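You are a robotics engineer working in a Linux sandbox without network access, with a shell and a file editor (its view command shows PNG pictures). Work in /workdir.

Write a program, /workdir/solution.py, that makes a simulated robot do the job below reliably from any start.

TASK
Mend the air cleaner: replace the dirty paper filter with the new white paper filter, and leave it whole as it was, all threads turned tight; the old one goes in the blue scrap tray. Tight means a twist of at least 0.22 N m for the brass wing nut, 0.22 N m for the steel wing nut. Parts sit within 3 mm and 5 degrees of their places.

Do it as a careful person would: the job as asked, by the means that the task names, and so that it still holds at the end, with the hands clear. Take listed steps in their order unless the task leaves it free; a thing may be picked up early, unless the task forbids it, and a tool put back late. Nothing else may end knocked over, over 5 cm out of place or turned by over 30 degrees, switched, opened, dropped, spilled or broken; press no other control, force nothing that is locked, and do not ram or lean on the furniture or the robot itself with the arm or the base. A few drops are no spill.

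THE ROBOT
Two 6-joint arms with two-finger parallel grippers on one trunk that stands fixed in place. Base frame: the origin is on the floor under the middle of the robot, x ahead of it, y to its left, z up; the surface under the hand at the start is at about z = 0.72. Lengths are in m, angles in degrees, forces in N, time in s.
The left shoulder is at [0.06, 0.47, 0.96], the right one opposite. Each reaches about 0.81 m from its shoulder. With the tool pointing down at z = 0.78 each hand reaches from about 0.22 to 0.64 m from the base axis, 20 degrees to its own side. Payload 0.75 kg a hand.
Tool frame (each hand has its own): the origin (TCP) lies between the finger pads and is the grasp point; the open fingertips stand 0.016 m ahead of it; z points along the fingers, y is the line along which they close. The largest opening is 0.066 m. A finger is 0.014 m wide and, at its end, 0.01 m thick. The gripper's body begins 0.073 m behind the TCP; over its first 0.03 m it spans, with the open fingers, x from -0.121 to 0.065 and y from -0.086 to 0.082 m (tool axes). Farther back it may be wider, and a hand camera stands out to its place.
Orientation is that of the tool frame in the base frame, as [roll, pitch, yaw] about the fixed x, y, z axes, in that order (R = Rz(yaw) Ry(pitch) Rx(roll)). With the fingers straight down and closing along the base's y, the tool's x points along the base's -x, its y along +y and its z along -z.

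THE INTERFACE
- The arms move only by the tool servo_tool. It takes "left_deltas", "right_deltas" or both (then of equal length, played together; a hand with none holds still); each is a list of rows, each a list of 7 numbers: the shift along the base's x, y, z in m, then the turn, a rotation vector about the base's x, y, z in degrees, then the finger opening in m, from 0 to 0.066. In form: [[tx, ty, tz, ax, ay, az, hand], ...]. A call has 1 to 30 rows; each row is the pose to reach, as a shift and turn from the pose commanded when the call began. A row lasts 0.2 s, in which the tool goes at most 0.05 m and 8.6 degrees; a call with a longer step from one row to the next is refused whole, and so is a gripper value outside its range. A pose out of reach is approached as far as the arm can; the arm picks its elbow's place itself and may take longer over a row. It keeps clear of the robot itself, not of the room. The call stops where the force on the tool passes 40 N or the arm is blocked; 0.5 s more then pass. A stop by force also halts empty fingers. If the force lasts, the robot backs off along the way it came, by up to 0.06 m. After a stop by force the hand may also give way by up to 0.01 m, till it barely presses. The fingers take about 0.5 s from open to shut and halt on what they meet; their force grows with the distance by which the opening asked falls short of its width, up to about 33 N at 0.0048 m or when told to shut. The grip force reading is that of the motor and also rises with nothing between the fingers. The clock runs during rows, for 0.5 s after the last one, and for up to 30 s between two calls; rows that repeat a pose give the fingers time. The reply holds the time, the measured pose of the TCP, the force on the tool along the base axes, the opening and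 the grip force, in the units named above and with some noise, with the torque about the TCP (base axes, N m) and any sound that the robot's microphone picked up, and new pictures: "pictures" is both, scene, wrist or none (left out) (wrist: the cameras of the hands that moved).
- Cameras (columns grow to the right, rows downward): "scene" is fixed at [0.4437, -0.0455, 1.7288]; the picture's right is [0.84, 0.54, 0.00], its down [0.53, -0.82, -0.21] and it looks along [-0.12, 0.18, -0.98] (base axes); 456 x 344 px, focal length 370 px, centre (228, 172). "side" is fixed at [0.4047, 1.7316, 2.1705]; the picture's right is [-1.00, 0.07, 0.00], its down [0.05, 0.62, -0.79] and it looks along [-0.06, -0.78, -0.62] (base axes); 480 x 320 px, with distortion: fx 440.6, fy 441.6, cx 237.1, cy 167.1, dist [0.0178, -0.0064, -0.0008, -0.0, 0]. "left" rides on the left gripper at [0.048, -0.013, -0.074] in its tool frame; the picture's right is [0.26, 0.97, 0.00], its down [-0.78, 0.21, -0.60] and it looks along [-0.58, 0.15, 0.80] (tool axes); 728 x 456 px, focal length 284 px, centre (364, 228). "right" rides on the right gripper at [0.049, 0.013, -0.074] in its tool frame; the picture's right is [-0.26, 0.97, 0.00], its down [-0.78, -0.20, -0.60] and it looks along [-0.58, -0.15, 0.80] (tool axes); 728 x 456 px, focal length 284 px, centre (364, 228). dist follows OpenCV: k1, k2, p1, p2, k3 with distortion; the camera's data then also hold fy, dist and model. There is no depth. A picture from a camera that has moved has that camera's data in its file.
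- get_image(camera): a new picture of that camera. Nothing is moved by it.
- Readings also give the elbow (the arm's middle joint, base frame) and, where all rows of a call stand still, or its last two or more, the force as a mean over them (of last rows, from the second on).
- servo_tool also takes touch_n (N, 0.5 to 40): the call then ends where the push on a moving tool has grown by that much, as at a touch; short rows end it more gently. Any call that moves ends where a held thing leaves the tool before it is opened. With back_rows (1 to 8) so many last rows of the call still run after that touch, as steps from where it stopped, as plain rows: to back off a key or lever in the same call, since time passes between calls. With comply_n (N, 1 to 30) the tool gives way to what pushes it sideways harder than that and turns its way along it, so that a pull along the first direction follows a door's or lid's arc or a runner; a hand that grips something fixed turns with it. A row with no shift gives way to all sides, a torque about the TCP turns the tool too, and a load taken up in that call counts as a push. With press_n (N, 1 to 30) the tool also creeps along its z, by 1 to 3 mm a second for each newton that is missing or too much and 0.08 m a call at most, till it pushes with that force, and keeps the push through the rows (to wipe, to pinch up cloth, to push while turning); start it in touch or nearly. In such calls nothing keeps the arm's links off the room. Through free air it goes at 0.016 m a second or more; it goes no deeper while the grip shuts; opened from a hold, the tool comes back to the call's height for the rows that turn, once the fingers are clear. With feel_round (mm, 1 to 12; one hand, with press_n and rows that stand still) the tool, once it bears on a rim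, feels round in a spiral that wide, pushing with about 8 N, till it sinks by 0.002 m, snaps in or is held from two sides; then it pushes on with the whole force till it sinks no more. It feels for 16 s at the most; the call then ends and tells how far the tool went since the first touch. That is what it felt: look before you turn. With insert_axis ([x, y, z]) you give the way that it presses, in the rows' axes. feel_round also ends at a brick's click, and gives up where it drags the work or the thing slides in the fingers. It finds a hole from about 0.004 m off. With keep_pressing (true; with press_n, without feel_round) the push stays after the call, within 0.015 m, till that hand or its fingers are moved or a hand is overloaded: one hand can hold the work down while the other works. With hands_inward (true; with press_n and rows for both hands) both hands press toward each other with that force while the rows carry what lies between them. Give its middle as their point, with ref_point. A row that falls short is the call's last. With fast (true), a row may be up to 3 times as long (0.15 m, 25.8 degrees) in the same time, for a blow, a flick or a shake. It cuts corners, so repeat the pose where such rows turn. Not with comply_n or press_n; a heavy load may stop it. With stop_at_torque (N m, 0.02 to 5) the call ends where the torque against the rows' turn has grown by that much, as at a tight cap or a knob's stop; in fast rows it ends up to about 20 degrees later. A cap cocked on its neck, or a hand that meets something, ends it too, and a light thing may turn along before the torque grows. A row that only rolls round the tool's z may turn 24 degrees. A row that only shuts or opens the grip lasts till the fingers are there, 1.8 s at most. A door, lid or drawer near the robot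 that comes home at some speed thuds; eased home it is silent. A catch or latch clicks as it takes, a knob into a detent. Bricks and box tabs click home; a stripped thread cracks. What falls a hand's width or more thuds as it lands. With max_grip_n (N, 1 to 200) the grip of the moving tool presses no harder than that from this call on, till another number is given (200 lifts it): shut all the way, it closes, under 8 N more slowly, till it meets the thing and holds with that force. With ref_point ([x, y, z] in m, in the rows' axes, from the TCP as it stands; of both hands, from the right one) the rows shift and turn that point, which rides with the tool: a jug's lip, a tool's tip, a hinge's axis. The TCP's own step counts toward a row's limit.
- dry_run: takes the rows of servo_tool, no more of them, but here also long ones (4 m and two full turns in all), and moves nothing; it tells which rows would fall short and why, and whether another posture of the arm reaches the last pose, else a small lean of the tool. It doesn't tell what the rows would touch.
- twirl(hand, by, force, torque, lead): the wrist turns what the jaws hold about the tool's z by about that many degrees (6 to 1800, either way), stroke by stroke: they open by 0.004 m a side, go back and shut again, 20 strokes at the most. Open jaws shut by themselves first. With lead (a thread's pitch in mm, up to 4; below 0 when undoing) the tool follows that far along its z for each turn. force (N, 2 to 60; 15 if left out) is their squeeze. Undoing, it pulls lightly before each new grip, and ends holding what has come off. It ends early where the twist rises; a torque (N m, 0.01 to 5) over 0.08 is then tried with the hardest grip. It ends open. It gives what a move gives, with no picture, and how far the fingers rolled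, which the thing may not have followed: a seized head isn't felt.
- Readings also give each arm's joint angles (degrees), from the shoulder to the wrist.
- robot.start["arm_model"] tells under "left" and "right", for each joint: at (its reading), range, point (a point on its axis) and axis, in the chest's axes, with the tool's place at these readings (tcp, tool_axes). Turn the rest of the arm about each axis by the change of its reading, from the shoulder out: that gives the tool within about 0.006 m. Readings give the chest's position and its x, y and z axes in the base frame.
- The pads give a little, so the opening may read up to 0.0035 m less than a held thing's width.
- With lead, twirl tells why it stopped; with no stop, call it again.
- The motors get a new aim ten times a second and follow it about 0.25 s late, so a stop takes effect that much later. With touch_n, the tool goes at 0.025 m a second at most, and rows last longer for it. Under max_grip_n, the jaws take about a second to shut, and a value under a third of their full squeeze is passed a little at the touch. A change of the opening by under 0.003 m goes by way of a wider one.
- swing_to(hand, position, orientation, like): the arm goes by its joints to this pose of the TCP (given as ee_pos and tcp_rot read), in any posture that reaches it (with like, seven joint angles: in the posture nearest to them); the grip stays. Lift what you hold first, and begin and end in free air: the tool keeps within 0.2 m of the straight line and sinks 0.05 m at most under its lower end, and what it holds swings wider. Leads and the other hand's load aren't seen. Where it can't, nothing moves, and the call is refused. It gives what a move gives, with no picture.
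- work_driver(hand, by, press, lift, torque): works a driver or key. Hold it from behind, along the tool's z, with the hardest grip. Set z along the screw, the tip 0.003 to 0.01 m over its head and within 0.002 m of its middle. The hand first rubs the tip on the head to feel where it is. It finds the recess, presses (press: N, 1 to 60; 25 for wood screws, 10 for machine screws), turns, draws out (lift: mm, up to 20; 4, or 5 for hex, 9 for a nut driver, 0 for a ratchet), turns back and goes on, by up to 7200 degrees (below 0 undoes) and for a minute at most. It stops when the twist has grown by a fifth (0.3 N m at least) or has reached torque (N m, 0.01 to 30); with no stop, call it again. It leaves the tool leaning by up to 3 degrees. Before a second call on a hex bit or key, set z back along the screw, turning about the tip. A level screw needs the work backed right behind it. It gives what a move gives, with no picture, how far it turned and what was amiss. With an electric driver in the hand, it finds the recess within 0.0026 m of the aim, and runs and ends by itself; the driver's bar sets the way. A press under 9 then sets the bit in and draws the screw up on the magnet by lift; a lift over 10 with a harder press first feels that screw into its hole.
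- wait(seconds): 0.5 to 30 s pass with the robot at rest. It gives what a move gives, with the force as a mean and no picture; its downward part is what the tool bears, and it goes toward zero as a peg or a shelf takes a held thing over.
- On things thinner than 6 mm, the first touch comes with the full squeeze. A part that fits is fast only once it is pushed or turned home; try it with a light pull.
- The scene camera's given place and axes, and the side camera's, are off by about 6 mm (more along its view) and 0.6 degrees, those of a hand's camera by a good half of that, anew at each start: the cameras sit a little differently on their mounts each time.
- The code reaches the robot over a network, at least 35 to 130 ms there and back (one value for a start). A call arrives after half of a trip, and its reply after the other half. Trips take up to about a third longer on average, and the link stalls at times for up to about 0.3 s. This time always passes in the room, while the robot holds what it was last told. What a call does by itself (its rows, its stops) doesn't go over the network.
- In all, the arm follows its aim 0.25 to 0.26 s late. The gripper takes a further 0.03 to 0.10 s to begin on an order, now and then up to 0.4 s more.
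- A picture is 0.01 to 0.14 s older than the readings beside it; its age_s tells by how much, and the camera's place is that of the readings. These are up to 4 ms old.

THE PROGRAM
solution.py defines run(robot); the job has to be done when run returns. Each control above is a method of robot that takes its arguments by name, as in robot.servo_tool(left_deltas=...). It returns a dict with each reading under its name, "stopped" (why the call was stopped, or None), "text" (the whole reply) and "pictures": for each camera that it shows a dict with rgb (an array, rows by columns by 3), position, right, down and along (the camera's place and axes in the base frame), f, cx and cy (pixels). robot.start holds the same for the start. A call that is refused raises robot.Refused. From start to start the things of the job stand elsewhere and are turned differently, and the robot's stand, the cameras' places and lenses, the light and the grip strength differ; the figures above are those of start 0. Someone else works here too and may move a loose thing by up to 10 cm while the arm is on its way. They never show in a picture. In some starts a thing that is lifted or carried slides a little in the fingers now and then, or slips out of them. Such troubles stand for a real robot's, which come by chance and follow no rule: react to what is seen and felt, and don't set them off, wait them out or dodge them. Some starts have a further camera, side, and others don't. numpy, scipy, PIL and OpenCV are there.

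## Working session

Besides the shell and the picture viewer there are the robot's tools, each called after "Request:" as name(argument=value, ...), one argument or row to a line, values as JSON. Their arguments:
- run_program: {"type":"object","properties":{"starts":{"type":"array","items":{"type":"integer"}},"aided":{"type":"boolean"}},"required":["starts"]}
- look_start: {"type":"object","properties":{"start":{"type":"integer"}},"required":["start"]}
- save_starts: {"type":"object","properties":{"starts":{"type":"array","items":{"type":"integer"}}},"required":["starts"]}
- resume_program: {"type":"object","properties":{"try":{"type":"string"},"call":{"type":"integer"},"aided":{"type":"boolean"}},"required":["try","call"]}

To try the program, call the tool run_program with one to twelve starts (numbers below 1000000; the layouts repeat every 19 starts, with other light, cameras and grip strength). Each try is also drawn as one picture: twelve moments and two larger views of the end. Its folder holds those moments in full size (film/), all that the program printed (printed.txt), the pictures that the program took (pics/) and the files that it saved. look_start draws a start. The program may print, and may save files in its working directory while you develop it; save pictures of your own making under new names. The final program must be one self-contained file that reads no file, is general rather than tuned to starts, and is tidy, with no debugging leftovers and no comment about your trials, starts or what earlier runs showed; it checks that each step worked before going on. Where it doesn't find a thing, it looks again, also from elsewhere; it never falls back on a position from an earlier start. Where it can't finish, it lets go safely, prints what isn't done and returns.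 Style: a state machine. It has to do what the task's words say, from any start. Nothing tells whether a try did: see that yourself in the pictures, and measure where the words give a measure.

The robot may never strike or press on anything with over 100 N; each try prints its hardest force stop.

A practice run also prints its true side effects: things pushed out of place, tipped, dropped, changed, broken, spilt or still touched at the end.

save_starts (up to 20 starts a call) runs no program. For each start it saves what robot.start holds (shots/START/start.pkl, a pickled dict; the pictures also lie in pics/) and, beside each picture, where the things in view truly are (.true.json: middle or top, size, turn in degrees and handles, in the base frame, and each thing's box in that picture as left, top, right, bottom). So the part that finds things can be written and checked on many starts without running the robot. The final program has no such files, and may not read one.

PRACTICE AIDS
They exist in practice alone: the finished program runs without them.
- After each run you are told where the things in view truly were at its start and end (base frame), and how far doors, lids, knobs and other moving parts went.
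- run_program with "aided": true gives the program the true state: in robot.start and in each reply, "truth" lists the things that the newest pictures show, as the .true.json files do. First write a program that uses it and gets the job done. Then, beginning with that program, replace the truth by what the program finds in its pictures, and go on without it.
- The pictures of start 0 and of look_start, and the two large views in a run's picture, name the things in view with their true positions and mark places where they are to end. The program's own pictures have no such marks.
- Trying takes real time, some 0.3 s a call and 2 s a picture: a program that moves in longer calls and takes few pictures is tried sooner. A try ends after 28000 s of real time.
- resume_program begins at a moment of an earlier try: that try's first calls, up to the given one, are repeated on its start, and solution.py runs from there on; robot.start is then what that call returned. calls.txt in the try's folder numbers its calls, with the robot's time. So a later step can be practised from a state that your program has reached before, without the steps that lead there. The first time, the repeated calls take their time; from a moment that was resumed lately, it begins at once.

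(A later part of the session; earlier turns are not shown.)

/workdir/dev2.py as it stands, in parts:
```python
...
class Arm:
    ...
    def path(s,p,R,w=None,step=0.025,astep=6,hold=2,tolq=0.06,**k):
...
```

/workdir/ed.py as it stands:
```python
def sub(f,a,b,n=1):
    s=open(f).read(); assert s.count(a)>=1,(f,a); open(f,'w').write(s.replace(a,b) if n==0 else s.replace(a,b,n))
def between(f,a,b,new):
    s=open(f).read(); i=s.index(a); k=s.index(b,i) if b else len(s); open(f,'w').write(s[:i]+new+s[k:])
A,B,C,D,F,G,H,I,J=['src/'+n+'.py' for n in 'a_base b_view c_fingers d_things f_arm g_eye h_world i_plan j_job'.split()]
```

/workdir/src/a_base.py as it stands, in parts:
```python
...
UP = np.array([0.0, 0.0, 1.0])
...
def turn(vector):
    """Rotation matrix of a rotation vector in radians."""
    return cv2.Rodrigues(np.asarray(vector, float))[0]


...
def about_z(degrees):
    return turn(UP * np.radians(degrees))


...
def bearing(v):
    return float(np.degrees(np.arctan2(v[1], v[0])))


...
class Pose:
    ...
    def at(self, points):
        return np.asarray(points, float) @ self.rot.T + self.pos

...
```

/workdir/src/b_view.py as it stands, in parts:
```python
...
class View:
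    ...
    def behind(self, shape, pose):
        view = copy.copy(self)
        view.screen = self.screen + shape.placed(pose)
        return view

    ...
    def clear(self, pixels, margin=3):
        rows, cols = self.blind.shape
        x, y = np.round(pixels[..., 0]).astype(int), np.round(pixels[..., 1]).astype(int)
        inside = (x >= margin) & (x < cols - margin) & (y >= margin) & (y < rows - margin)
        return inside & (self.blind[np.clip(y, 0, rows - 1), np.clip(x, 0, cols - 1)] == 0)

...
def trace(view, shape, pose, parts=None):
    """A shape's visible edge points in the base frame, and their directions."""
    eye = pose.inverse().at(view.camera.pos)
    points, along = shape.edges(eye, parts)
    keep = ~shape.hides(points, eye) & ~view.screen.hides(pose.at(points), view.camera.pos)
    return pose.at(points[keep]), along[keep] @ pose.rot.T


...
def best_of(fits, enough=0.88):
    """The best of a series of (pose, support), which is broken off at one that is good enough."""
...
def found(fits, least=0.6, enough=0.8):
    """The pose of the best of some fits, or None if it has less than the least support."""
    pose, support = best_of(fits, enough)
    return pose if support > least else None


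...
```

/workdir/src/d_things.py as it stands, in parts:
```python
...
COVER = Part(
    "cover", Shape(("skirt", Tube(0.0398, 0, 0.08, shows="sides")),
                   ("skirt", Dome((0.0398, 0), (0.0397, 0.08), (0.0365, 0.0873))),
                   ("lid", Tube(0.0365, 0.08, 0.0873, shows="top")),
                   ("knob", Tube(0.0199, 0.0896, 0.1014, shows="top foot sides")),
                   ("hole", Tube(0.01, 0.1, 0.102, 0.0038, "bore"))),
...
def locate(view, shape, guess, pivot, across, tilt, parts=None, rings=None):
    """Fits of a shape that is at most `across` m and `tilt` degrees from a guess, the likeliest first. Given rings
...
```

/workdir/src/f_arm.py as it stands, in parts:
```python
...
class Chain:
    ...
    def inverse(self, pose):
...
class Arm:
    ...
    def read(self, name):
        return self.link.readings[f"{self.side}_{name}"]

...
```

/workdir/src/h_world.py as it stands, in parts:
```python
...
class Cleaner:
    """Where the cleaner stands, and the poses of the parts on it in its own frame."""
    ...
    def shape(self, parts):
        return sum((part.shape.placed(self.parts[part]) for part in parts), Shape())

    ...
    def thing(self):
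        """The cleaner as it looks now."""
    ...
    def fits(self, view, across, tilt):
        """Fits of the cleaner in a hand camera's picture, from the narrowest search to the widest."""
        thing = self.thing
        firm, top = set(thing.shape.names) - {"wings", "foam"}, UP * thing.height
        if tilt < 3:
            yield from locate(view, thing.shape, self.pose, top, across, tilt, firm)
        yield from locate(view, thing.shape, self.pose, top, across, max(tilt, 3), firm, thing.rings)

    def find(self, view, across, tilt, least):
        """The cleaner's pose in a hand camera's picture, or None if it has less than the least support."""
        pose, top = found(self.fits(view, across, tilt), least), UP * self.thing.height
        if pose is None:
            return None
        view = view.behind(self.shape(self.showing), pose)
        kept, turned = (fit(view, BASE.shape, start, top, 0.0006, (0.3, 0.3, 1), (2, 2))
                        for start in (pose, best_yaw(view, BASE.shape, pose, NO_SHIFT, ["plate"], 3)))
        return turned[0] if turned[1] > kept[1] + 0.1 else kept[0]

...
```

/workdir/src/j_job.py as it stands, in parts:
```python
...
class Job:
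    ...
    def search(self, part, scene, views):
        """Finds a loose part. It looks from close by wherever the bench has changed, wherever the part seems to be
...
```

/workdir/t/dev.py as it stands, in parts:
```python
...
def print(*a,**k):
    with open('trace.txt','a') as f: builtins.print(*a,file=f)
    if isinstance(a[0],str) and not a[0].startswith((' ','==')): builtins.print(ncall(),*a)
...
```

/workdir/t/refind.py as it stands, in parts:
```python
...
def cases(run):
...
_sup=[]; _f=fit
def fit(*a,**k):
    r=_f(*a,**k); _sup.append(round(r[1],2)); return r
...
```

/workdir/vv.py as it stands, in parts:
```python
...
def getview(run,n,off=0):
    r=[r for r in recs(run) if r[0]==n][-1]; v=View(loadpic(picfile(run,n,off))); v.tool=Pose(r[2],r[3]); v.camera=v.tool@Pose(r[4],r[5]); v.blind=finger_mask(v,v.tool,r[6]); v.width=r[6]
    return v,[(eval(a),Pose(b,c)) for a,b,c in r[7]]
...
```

View /workdir/tmp/a.png

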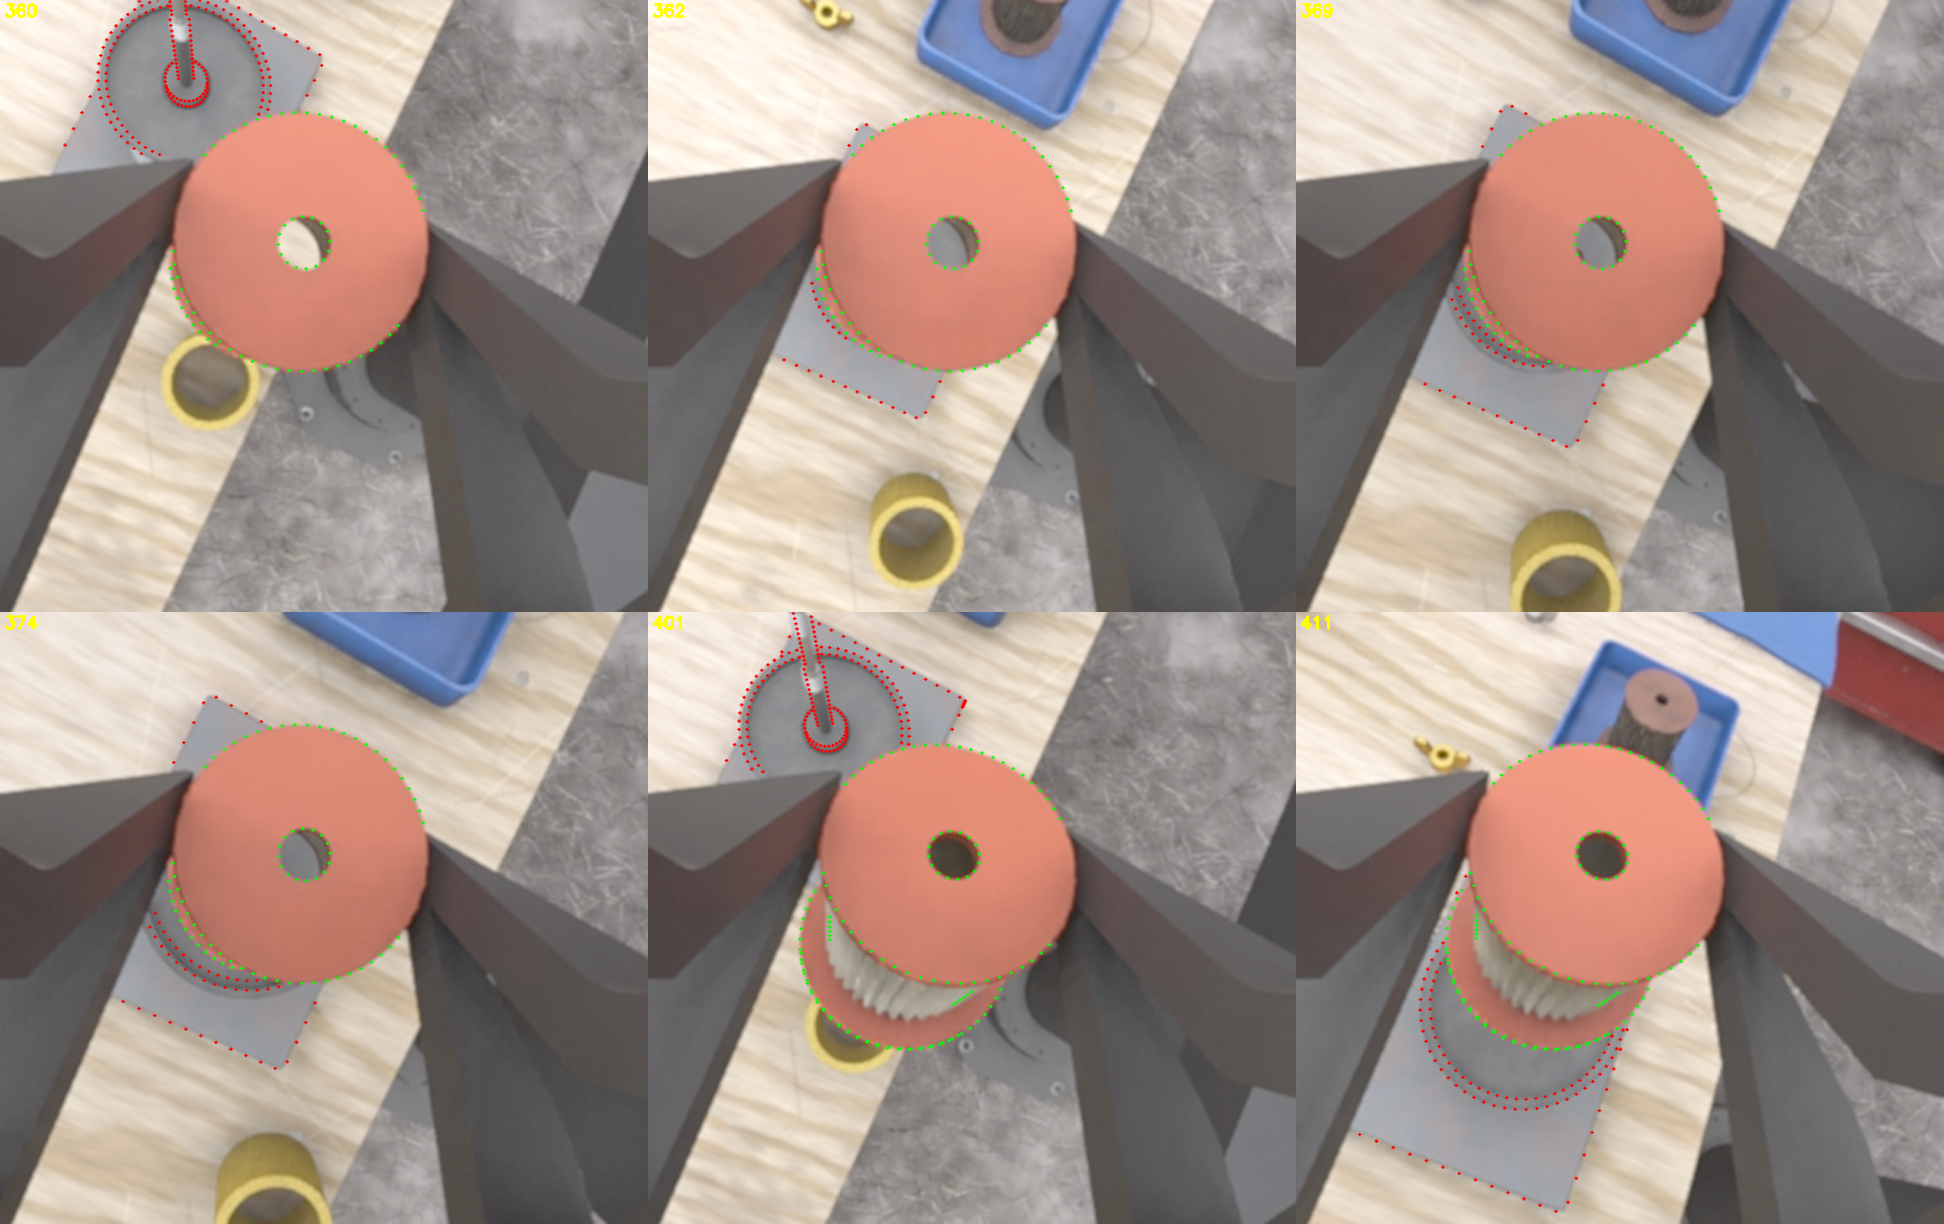

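```bash
cd /workdir && cat > t/refind2.py <<'EOT'
# held-part inspects: compare search orders against the truth
import sys,re,time
sys.path.insert(0,'/workdir')
exec(open('/workdir/t/refind.py').read().split("runs=sorted")[0])
runs=sorted(os.path.basename(d) for p in sys.argv[2:] for d in glob.glob(f'/workdir/runs/{p}*'))
lim=float(sys.argv[1])
TN={'steel wing nut':'steel','brass wing nut':'brass','cover':'cover','foam sleeve':'foam','dirty filter':'dirty','new filter':'white'}
for run in runs:
    lines=open(f'/workdir/runs/{run}/trace.txt').read().split('\n')
    for n,r,prev,s0,s1,ok,nums in cases(run):
        i=max(i for i,l in enumerate(lines) if l.startswith(f' {n} inspect'))
        if 'HELD' not in lines[i] or n-prev[0]>14 or (ok=='ok' and len(nums)<=5 and max(nums[-2:])>lim): continue
        items=[(eval(a),Pose(b,c)) for a,b,c in r[7]]; tool=Pose(r[2],r[3]); part,H=items[-1]
        m=re.search(TN[part.name]+r'@\[(.*?)\] z(\d+) t(\d+)',lines[i+1])
        if not m or part is COVER: continue
        v,_=getview(run,n); sh=np.array([0.06,0.47*(1 if r[1]=='left' else -1),0.96]); az=about_z(bearing(tool.pos-sh))
        tool0=Pose(tool.pos,turn(az@s0)@turn(az@s1).T@tool.rot); v.camera=tool0@Pose(r[4],r[5]); H=tool0@tool.inverse()@H
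        v=v.behind(part.shape,H)
        c=Cleaner(); c.parts={p:items[0][1].inverse()@P for p,P in items[1:-1]}; c.pose=Pose(prev[7][0][1],prev[7][0][2])
        th=c.thing; firm,top=set(th.shape.names)-{"wings","foam"},UP*th.height
        def off(P): 
            q=P.inverse().at(H.at(part.middle)); return (about_z(P.yaw)@q*1000)[:2].round(1)
        A=best_of(locate(v,th.shape,c.pose,top,0.008,1.5,firm),0.8); B=fit(v,th.shape,c.pose,top,0.004,(0.75,0.75,1.5),(4,3,2,2),firm); C=best_of(locate(v,th.shape,c.pose,top,0.008,3,firm,th.rings),0.8)
        print(run[4:],n,TN[part.name],'T',m[1],'z',m[2],'t',m[3],'|',*[f"{k} {s:.2f} {off(P) if P else ''}" for k,(P,s) in zip(('narrow','prior','rings'),(A,B,C))],flush=True)
EOT
time python3 t/refind2.py 0.84 049 047
```

```text
start147 366 white T -2  0 z 152 t 0 | narrow 0.62 [3.3 1. ] prior 0.97 [-1.5  0.5] rings 0.97 [-1.6  0.5]
start157 608 foam T  1 -2 z 77 t 0 | narrow 0.81 [ 1.1 -2.3] prior 0.81 [ 1.1 -2.3] rings 0.82 [ 1.1 -2.3]
start157 610 foam T  0 -2 z 74 t 0 | narrow 0.76 [-0.7 -1.7] prior 0.76 [-0.7 -1.7] rings 0.76 [-0.7 -1.7]
start157 686 foam T  1 -1 z 130 t 0 | narrow 0.86 [ 1.1 -1.3] prior 0.86 [ 1.1 -1.3] rings 0.86 [ 1.1 -1.3]
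start160 636 steel T  2 -4 z 187 t 1 | narrow 0.91 [ 1.2 -0.6] prior 0.91 [ 1.2 -0.6] rings 0.91 [ 1.2 -0.6]
start160 642 steel T  2 -4 z 186 t 1 | narrow 0.91 [ 1.3 -1.4] prior 0.91 [ 1.3 -1.4] rings 0.91 [ 1.3 -1.4]
start160 655 steel T  0 -2 z 185 t 1 | narrow 0.92 [-0.5  1. ] prior 0.92 [-0.5  1. ] rings 0.92 [-0.5  1. ]
start166 378 white T 0 1 z 153 t 0 | narrow 0.65 [5.5 0.9] prior 0.98 [-0.   0.6] rings 0.98 [-0.1  0.7]
start71 417 white T -1  0 z 154 t 0 | narrow 0.56 [3.5 0.5] prior 1.00 [-1.5 -0.2] rings 0.85 [0.9 9.7]
start175 388 white T 1 8 z 202 t 0 | narrow 0.50 [1.1 3.9] prior 0.53 [-0.2  4.3] rings 1.00 [1.  8.3]
start175 662 foam T  1 -1 z 76 t 1 | narrow 0.84 [ 1.4 -1.5] prior 0.84 [ 1.4 -1.5] rings 0.84 [ 1.4 -1.5]
start185 347 white T -3  1 z 203 t 0 | narrow 0.77 [2.6 0.6] prior 1.00 [-2.1 -0.2] rings 0.80 [1.3 1.3]
start71 369 white T -1 -1 z 155 t 1 | narrow 0.44 [3.6 0.2] prior 0.98 [-1.  -1.3] rings 0.81 [-0.5  8.2]
start71 382 white T -2 -7 z 119 t 8 | narrow 0.75 [-2.8  3.7] prior 0.72 [-2.7  1.4] rings 0.78 [-0.8  2.8]
real	0m23.375s
user	0m22.535s
sys	0m0.584s
```

```bash
cd /workdir && cat > x.py <<'EOT'
from ed import *
sub(H,'''        if tilt < 3:
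            yield from locate(view, thing.shape, self.pose, top, across, tilt, firm)
''','''        if tilt < 3:
            yield fit(view, thing.shape, self.pose, top, across / 2, (tilt / 2, tilt / 2, 1.5), (4, 3, 2, 2), firm)
            yield from locate(view, thing.shape, self.pose, top, across, tilt, firm)
''')
sub(H,'found(self.fits(view, across, tilt), least), UP','found(self.fits(view, across, tilt), least, 0.9), UP')
EOT
python3 x.py; awk 'length>120{print FILENAME": "FNR}' src/*.py
cat > t/refind3.py <<'EOT'
# all inspects: how far the new find differs from the recorded one
import sys,re,time
sys.path.insert(0,'/workdir')
exec(open('/workdir/t/refind.py').read().split("runs=sorted")[0])
runs=sorted(os.path.basename(d) for p in sys.argv[1:] for d in glob.glob(f'/workdir/runs/{p}*'))
TN={'steel wing nut':'steel','brass wing nut':'brass','cover':'cover','foam sleeve':'foam','dirty filter':'dirty','new filter':'white'}
for run in runs:
    lines=open(f'/workdir/runs/{run}/trace.txt').read().split('\n'); T=0; N=0
    for n,r,prev,s0,s1,ok,nums in cases(run):
        i=max(i for i,l in enumerate(lines) if l.startswith(f' {n} inspect'))
        items=[(eval(a),Pose(b,c)) for a,b,c in r[7]]; tool=Pose(r[2],r[3]); held='HELD' in lines[i]
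        v,_=getview(run,n); sh=np.array([0.06,0.47*(1 if r[1]=='left' else -1),0.96]); az=about_z(bearing(tool.pos-sh))
        tool0=Pose(tool.pos,turn(az@s0)@turn(az@s1).T@tool.rot); v.camera=tool0@Pose(r[4],r[5]); part=None
        if held: part,H=items.pop(); H=tool0@tool.inverse()@H; v=v.behind(part.shape,H)
        c=Cleaner(); c.parts={p:items[0][1].inverse()@P for p,P in items[1:]}; c.pose=Pose(prev[7][0][1],prev[7][0][2])
        _sup.clear(); t=time.time(); P=c.find(v,0.008 if held and n-prev[0]<15 else 0.015,1.5,0.8 if part is COVER else 0.6); T+=time.time()-t; N+=1
        old=tool0@tool.inverse()@items[0][1]
        if (P is None)!=(ok!='ok') or P and ok=='ok' and np.linalg.norm((P.at(UP*0.12)-old.at(UP*0.12))[:2])>0.001:
            m=part and re.search(TN[part.name]+r'@\[(.*?)\] z(\d+) t(\d+)',lines[i+1])
            off=lambda P: (about_z(P.yaw)@P.inverse().at(H.at(part.middle))*1000)[:2].round(1)
            print(run[4:],n,ok,nums[-5:],'->',_sup,P and ((P.at(UP*.12)-old.at(UP*.12))*1000).round(1),*((part.name,'T',m[1],'z',m[2],'old',off(old),'new',P and off(P)) if m else ()),flush=True)
    print(run,N,f'{T:.0f}s')
EOT
(python3 t/refind3.py 049_start71 049_start184 049_start169 > tmp/r1.txt &  python3 t/refind3.py 049_start185 049_start173 049_start175 049_start181 > tmp/r2.txt; wait); cat tmp/r1.txt tmp/r2.txt | cut -c1-230
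```

```text
start169 333 ok [0.84, 0.84, 0.84] -> [0.4, 0.9, 0.84, 0.83, 0.85, 0.89, 0.82, 0.89, 0.85, 0.89, 0.89, 0.89] [ 1.1 -0.2  1.3]
049_start169 55 113s
start184 590 ok [0.89, 0.89, 0.89] -> [0.89, 0.89, 0.89, 0.89, 0.0, 0.89, 0.0, 0.89, 0.0, 0.89, 0.89, 0.89] [-2.   0.4 -2.8] cover T  2 -1 z 203 old [ 0.7 -1.4] new [ 2.7 -1.7]
049_start184 56 100s
start71 93 ok [0.68, 0.7, 0.78, 0.65, 0.65] -> [0.28, 0.69, 0.72, 0.81, 0.92, 0.86, 0.65, 0.86, 0.75, 0.86, 0.95, 0.95] [-0.3 -1.3 -0.8]
start71 369 ok [0.62, 0.0, 0.81, 0.81, 0.81] -> [0.98, 0.98, 0.98] [ 0.2  6.5 -0.2] new filter T -1 -1 z 155 old [-0.4  8.4] new [-1.  -1.3]
start71 374 ok [0.87, 0.87, 0.87] -> [0.87, 0.87, 0.87, 0.89, 0.35, 0.87, 0.22, 0.87, 0.29, 0.85, 0.89, 0.89] [-0.5  4.3  3.3] new filter T -2 -9 z 129 old [-2.   0.4] new [-1.3 -4.5]
start71 658 ok [0.68, 0.63, 0.69, 0.63, 0.63] -> [0.33, 0.73, 0.85, 0.66, 0.73, 0.67, 0.72, 0.89, 0.72, 0.65, 0.96, 0.96] [ 0.4 -1.2  1.3]
049_start71 109 159s
049_start173 58 100s
049_start175 66 101s
049_start181 53 59s
start185 347 ok [0.7, 0.73, 0.73, 0.7, 0.73] -> [1.0, 1.0, 1.0] [5.2 0.4 0. ] new filter T -3  1 z 203 old [2.6 0.7] new [-2.1 -0.2]
049_start185 56 95s
```

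```bash
cd /workdir; sed -n 1,174p src/b_view.py; cat src/c_fingers.py
```

```text
# ---------------------------------------------------------------- pictures

SKIN = 0.0002
NO_SHIFT = np.zeros((1, 3))


class View:
    """A picture with its camera's pose. `blind` marks the pixels covered by the robot's own fingers,
    and `screen` is whatever else is known to stand in the way."""

    def __init__(self, picture):
        self.rgb = np.ascontiguousarray(picture["rgb"][:, :, :3]).astype(np.uint8)
        axes = np.array([picture["right"], picture["down"], picture["along"]], float).T
        self.camera = Pose(picture["position"], Rotation.from_matrix(axes).as_matrix())
        self.focal = np.array([picture["f"], picture.get("fy", picture["f"])], float)
        self.centre = np.array([picture["cx"], picture["cy"]], float) - 0.5
        self.soft = cv2.GaussianBlur(self.rgb.astype(np.float32), (0, 0), 0.7)
        self.blind = np.zeros(self.rgb.shape[:2], np.uint8)
        self.screen = Shape()
        self._slopes = {}

    def behind(self, shape, pose):
        view = copy.copy(self)
        view.screen = self.screen + shape.placed(pose)
        return view

    def project(self, points):
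        local = (points - self.camera.pos) @ self.camera.rot
        return local[..., :2] / np.maximum(local[..., 2:], 1e-3) * self.focal + self.centre

    def clear(self, pixels, margin=3):
        rows, cols = self.blind.shape
        x, y = np.round(pixels[..., 0]).astype(int), np.round(pixels[..., 1]).astype(int)
        inside = (x >= margin) & (x < cols - margin) & (y >= margin) & (y < rows - margin)
        return inside & (self.blind[np.clip(y, 0, rows - 1), np.clip(x, 0, cols - 1)] == 0)

    def sample(self, pixels, image=None):
        """Values at a two-dimensional array of pixels."""
        return cv2.remap(self.soft if image is None else image, pixels.astype(np.float32), None, cv2.INTER_LINEAR,
                         borderMode=cv2.BORDER_REPLICATE)

    def shows(self, points, colour):
        """Which of a two-dimensional array of points lie on pixels of a colour."""
        return colour(*np.moveaxis(self.sample(self.project(points)), -1, 0))

    def share(self, points, shifts, colour):
        """For each shift of some points, the share of those in view that have a colour."""
        def of_batch(batch):
            moved = points + batch[:, None]
            hidden = self.screen.hides(moved.reshape(-1, 3), self.camera.pos).reshape(len(batch), -1)
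            seen = self.clear(self.project(moved), 0) & ~hidden
            return (self.shows(moved, colour) & seen).sum(1) / np.maximum(seen.sum(1), 3)
        return in_batches(of_batch, shifts, 4000)

    def edge_field(self, blur):
        """Edge directions as doubled-angle vectors, of length near 1 at any clear edge."""
        if blur not in self._slopes:
            tone = cv2.GaussianBlur(np.log(self.soft + 30), (0, 0), 0.6)
            gx, gy = (cv2.Sobel(tone, cv2.CV_32F, *d, scale=1 / 8) for d in ((1, 0), (0, 1)))
            field = np.dstack([(gx * gx - gy * gy).mean(2), 2 * (gx * gy).mean(2)])
            size = np.linalg.norm(field, axis=2, keepdims=True)
            field = field / (size + 0.06 ** 2) * (self.blind == 0)[:, :, None]
            self._slopes[blur] = cv2.GaussianBlur(field.astype(np.float32), (0, 0), blur)
        return self._slopes[blur]


class Tube:
    """An upright cylinder, with a bore if one is given. `shows` names the edges that stand out."""

    def __init__(self, radius, low, high, bore=0.0, shows="top foot sides bore"):
        self.radius, self.low, self.high, self.bore, self.shows = radius, low, high, bore, shows.split()

    def edges(self, eye):
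        """Points on the edges as seen from the eye, and the edges' directions."""
        rings = {"top": (self.radius, self.high), "foot": (self.radius, self.low),
                 "bore": (self.bore, self.high), "depth": (self.bore, self.low)}
        edges = [circle(*rings[name]) for name in self.shows if name in rings and rings[name][0] > 0]
        distance = np.hypot(*eye[:2])
        if "sides" in self.shows and distance > 1.1 * self.radius:
            for side in (-1, 1):
                angle = np.arctan2(eye[1], eye[0]) + side * np.arccos(self.radius / distance)
                foot = self.radius * np.array([np.cos(angle), np.sin(angle), 0])
                edges.append(line(foot + UP * self.low, foot + UP * self.high))
        return edges

    def hides(self, points, eye):
        ray = eye - points
        rise = np.where(np.abs(ray[:, 2]) < 1e-9, 1e-9, ray[:, 2])
        ends = np.sort(np.clip((np.array([[self.low + SKIN], [self.high - SKIN]]) - points[:, 2]) / rise, 0, 1), axis=0)
        nearest = -(points[:, :2] * ray[:, :2]).sum(1) / np.maximum((ray[:, :2] ** 2).sum(1), 1e-12)
        shares = np.vstack([ends, np.clip(nearest, *ends)])
        gaps = np.linalg.norm(points[:, :2] + shares[:, :, None] * ray[:, :2], axis=2)
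        margin = np.where(shares * np.linalg.norm(ray, axis=1) > 0.012, 0.0008, -SKIN)
        in_bore = np.all(gaps[:2] < self.bore - margin[:2], axis=0) & (self.bore > 0)
        return (ends[1] > ends[0]) & (gaps[2] < self.radius + margin[2]) & ~in_bore


class Dome:
    """A rounded shoulder, given as rings of (radius, height). Only its outline stands out."""

    def __init__(self, *rings):
        self.radii, self.heights = np.array(rings).T

    def edges(self, eye):
        out, along = circle(1.0, 0)
        beyond, over = (out @ eye)[:, None] - self.radii[:-1], eye[2] - self.heights
        bands = beyond * np.diff(self.heights) > over[:-1] * np.diff(self.radii)
        facing = np.pad(bands, ((0, 0), (1, 1)), constant_values=(over[0] < 0, over[-1] > 0))
        at, ring = np.nonzero(np.diff(facing))
        return [(out[at] * self.radii[ring, None] + UP * self.heights[ring, None], along[at])]

    def hides(self, points, eye):
        return np.any([Tube(radius - 2 * SKIN, self.heights[0], height).hides(points, eye)
                       for radius, height in zip(self.radii[1:], self.heights[1:])], axis=0)


class Slab:
    """A convex polygon, its corners in counter-clockwise order, drawn out between two heights."""

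    def __init__(self, corners, low, high):
        corners = np.asarray(corners, float)
        self.bottom, self.top = (np.column_stack([corners, np.full(len(corners), z)]) for z in (low, high))
        self.normals = np.vstack([unit(np.cross(np.roll(self.top, -1, 0) - self.top, UP)), UP, -UP])
        self.offsets = np.r_[(self.normals[:-2] * self.top).sum(1), high, -low]

    def edges(self, eye):
        """Points on the slab's outline as seen from the eye, and the outline's directions."""
        *sides, top, bottom = self.normals @ eye > self.offsets
        edges = []
        for i, side in enumerate(sides):
            for face, corners in ((top, self.top), (bottom, self.bottom)):
                if face != side:
                    edges.append(line(corners[i], corners[(i + 1) % len(sides)]))
            if side != sides[i - 1]:
                edges.append(line(self.bottom[i], self.top[i]))
        return edges

    def hides(self, points, eye):
        outside = points @ self.normals.T - self.offsets + SKIN
        leaving = (eye - points) @ self.normals.T
        shares = -outside / np.where(np.abs(leaving) < 1e-12, 1e-12, leaving)
        return np.where(leaving < 0, shares, 0).max(1).clip(0) < np.where(leaving >= 0, shares, 1).min(1)


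def line(a, b, count=None):
    count = count or int(np.clip(np.linalg.norm(b - a) / 0.0017, 2, 14))
    return a + (b - a) * ((np.arange(count) + 0.5) / count)[:, None], np.tile(unit(b - a), (count, 1))


def circle(radius, z, count=None):
    count = count or (16 if radius < 0.0055 else 32 if radius < 0.015 else 64)
    angles = np.linspace(0, 2 * np.pi, count, endpoint=False)
    out = np.column_stack([np.cos(angles), np.sin(angles), 0 * angles])
    return out * radius + UP * z, np.cross(UP, out)


class Shape:
    """Named solids, each with its pose, that may hide each other."""

    def __init__(self, *pieces):
        self.pieces = [(name, solid, pose[0] if pose else Pose()) for name, solid, *pose in pieces]

    def __add__(self, other):
        return Shape(*self.pieces, *other.pieces)

    def placed(self, pose):
        return Shape(*[(name, solid, pose @ own) for name, solid, own in self.pieces])

    @property
    def names(self):
        return [name for name, _, _ in self.pieces]



# ---------------------------------------------------------------- the robot's own fingers

TIP_Z = 0.0163
TIP_NEAR_X, TIP_FAR_X = 0.0072, -0.0026


class Fingers:
    """The fingers' edges that a hand camera sees."""

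    def __init__(self, opening):
        self.opening = opening

    def edges(self, eye):
        edges = []
        for side in (-1, 1):
            near = np.array([TIP_NEAR_X, side * self.opening / 2, TIP_Z])
            far = np.array([TIP_FAR_X, side * self.opening / 2, TIP_Z])
            edges.append(line(0.9 * near + 0.1 * far, 0.1 * near + 0.9 * far, 8))
            back = np.array([-0.361, side * 0.1, -1])
            edges.append(line(far + back * 0.002, far + back * 0.04, 16))
            near, back = near + [0, side * 0.0021, 0], np.array([0.2045, side * 0.429, -1])
            edges.append(line(near + back * 0.002, near + back * 0.028, 16))
        return edges

    def hides(self, points, eye):
        return np.zeros(len(points), bool)


def finger_mask(view, tool, opening):
    """The pixels that the fingers cover, with a small margin."""
    mask = np.zeros(view.blind.shape, np.uint8)
    for side in (-1, 1):
        corners = np.array([[TIP_NEAR_X, 0, TIP_Z], [TIP_FAR_X, 0, TIP_Z], [TIP_NEAR_X, 0.0021, TIP_Z],
                            [-0.0315, 0.008, -0.064], [0.012, 0, -0.02], [0.0146, 0.0176, -0.02],
                            [0.022, 0.004, -0.025], [0.024, 0.035, -0.032], [0.02, 0.06, -0.05],
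                            [0.01, 0.0, -0.06], [0.0, 0.06, -0.06]])
        pixels = view.project(tool.at((corners + [0, opening / 2, 0]) * [1, side, 1]))
        for piece in (pixels[[0, 1, 2, 3, 4, 5, 9]], pixels[3:]):
            cv2.fillConvexPoly(mask, cv2.convexHull(np.clip(piece, -4000, 4000).astype(np.int32)), 1)
    return cv2.dilate(mask, np.ones((5, 5), np.uint8))


def find_fingers(view, tool, opening):
    """Where the fingers show in a hand camera's picture, as the pose of the tool; None if unclear."""
    shape = Shape(("fingers", Fingers(opening)))
    shifts, _ = best_shifts(view, shape, tool, sight_shifts(view, tool.at([0, 0, 0.012]), 0.012, 0.018, 0.0015),
                            blur=1.0)
    eye = tool.inverse().at(view.camera.pos)
    pose, support = fit(view, shape, tool.shifted(shifts[0]), eye, 0.005, 0.3)
    return pose if support > 0.7 else None
```

```bash
cd /workdir && wc -l src/*.py && head -60 src/a_base.py && cat mk.sh
```

```text
   90 src/a_base.py
  320 src/b_view.py
   52 src/c_fingers.py
  246 src/d_things.py
  259 src/f_arm.py
  125 src/g_eye.py
  222 src/h_world.py
  144 src/i_plan.py
  567 src/j_job.py
 2025 total
import copy
from collections import Counter
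from contextlib import suppress
from dataclasses import dataclass, field
from enum import Enum, auto
from functools import cache
from itertools import product

import cv2
import numpy as np
from scipy.spatial.transform import Rotation

UP = np.array([0.0, 0.0, 1.0])


# ---------------------------------------------------------------- geometry

def turn(vector):
    """Rotation matrix of a rotation vector in radians."""
    return cv2.Rodrigues(np.asarray(vector, float))[0]


def turn_vector(matrix):
    return Rotation.from_matrix(matrix).as_rotvec()


def about_z(degrees):
    return turn(UP * np.radians(degrees))


def about_y(degrees):
    return turn([0, np.radians(degrees), 0])


def unit(v):
    return v / np.maximum(np.linalg.norm(v, axis=-1, keepdims=True), 1e-12)


def wrap(angle, period=360.0):
    return (angle + period / 2) % period - period / 2


def bearing(v):
    return float(np.degrees(np.arctan2(v[1], v[0])))


def angle_between(a, b):
    return float(np.degrees(np.arccos(np.clip(unit(a) @ unit(b), -1, 1))))


def tilt_onto(a, b):
    """The smallest rotation that takes direction a to direction b."""
    return turn(unit(np.cross(a, b)) * np.radians(angle_between(a, b)))


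def in_batches(function, rows, size):
    return np.concatenate([function(batch) for batch in np.array_split(rows, len(rows) // size + 1)])


class Pose:
#!/bin/bash
# usage: mk.sh tail.py
cd /workdir; cat src/*.py devh.py "$@" > solution.py; python3 -m py_compile solution.py && echo built
```

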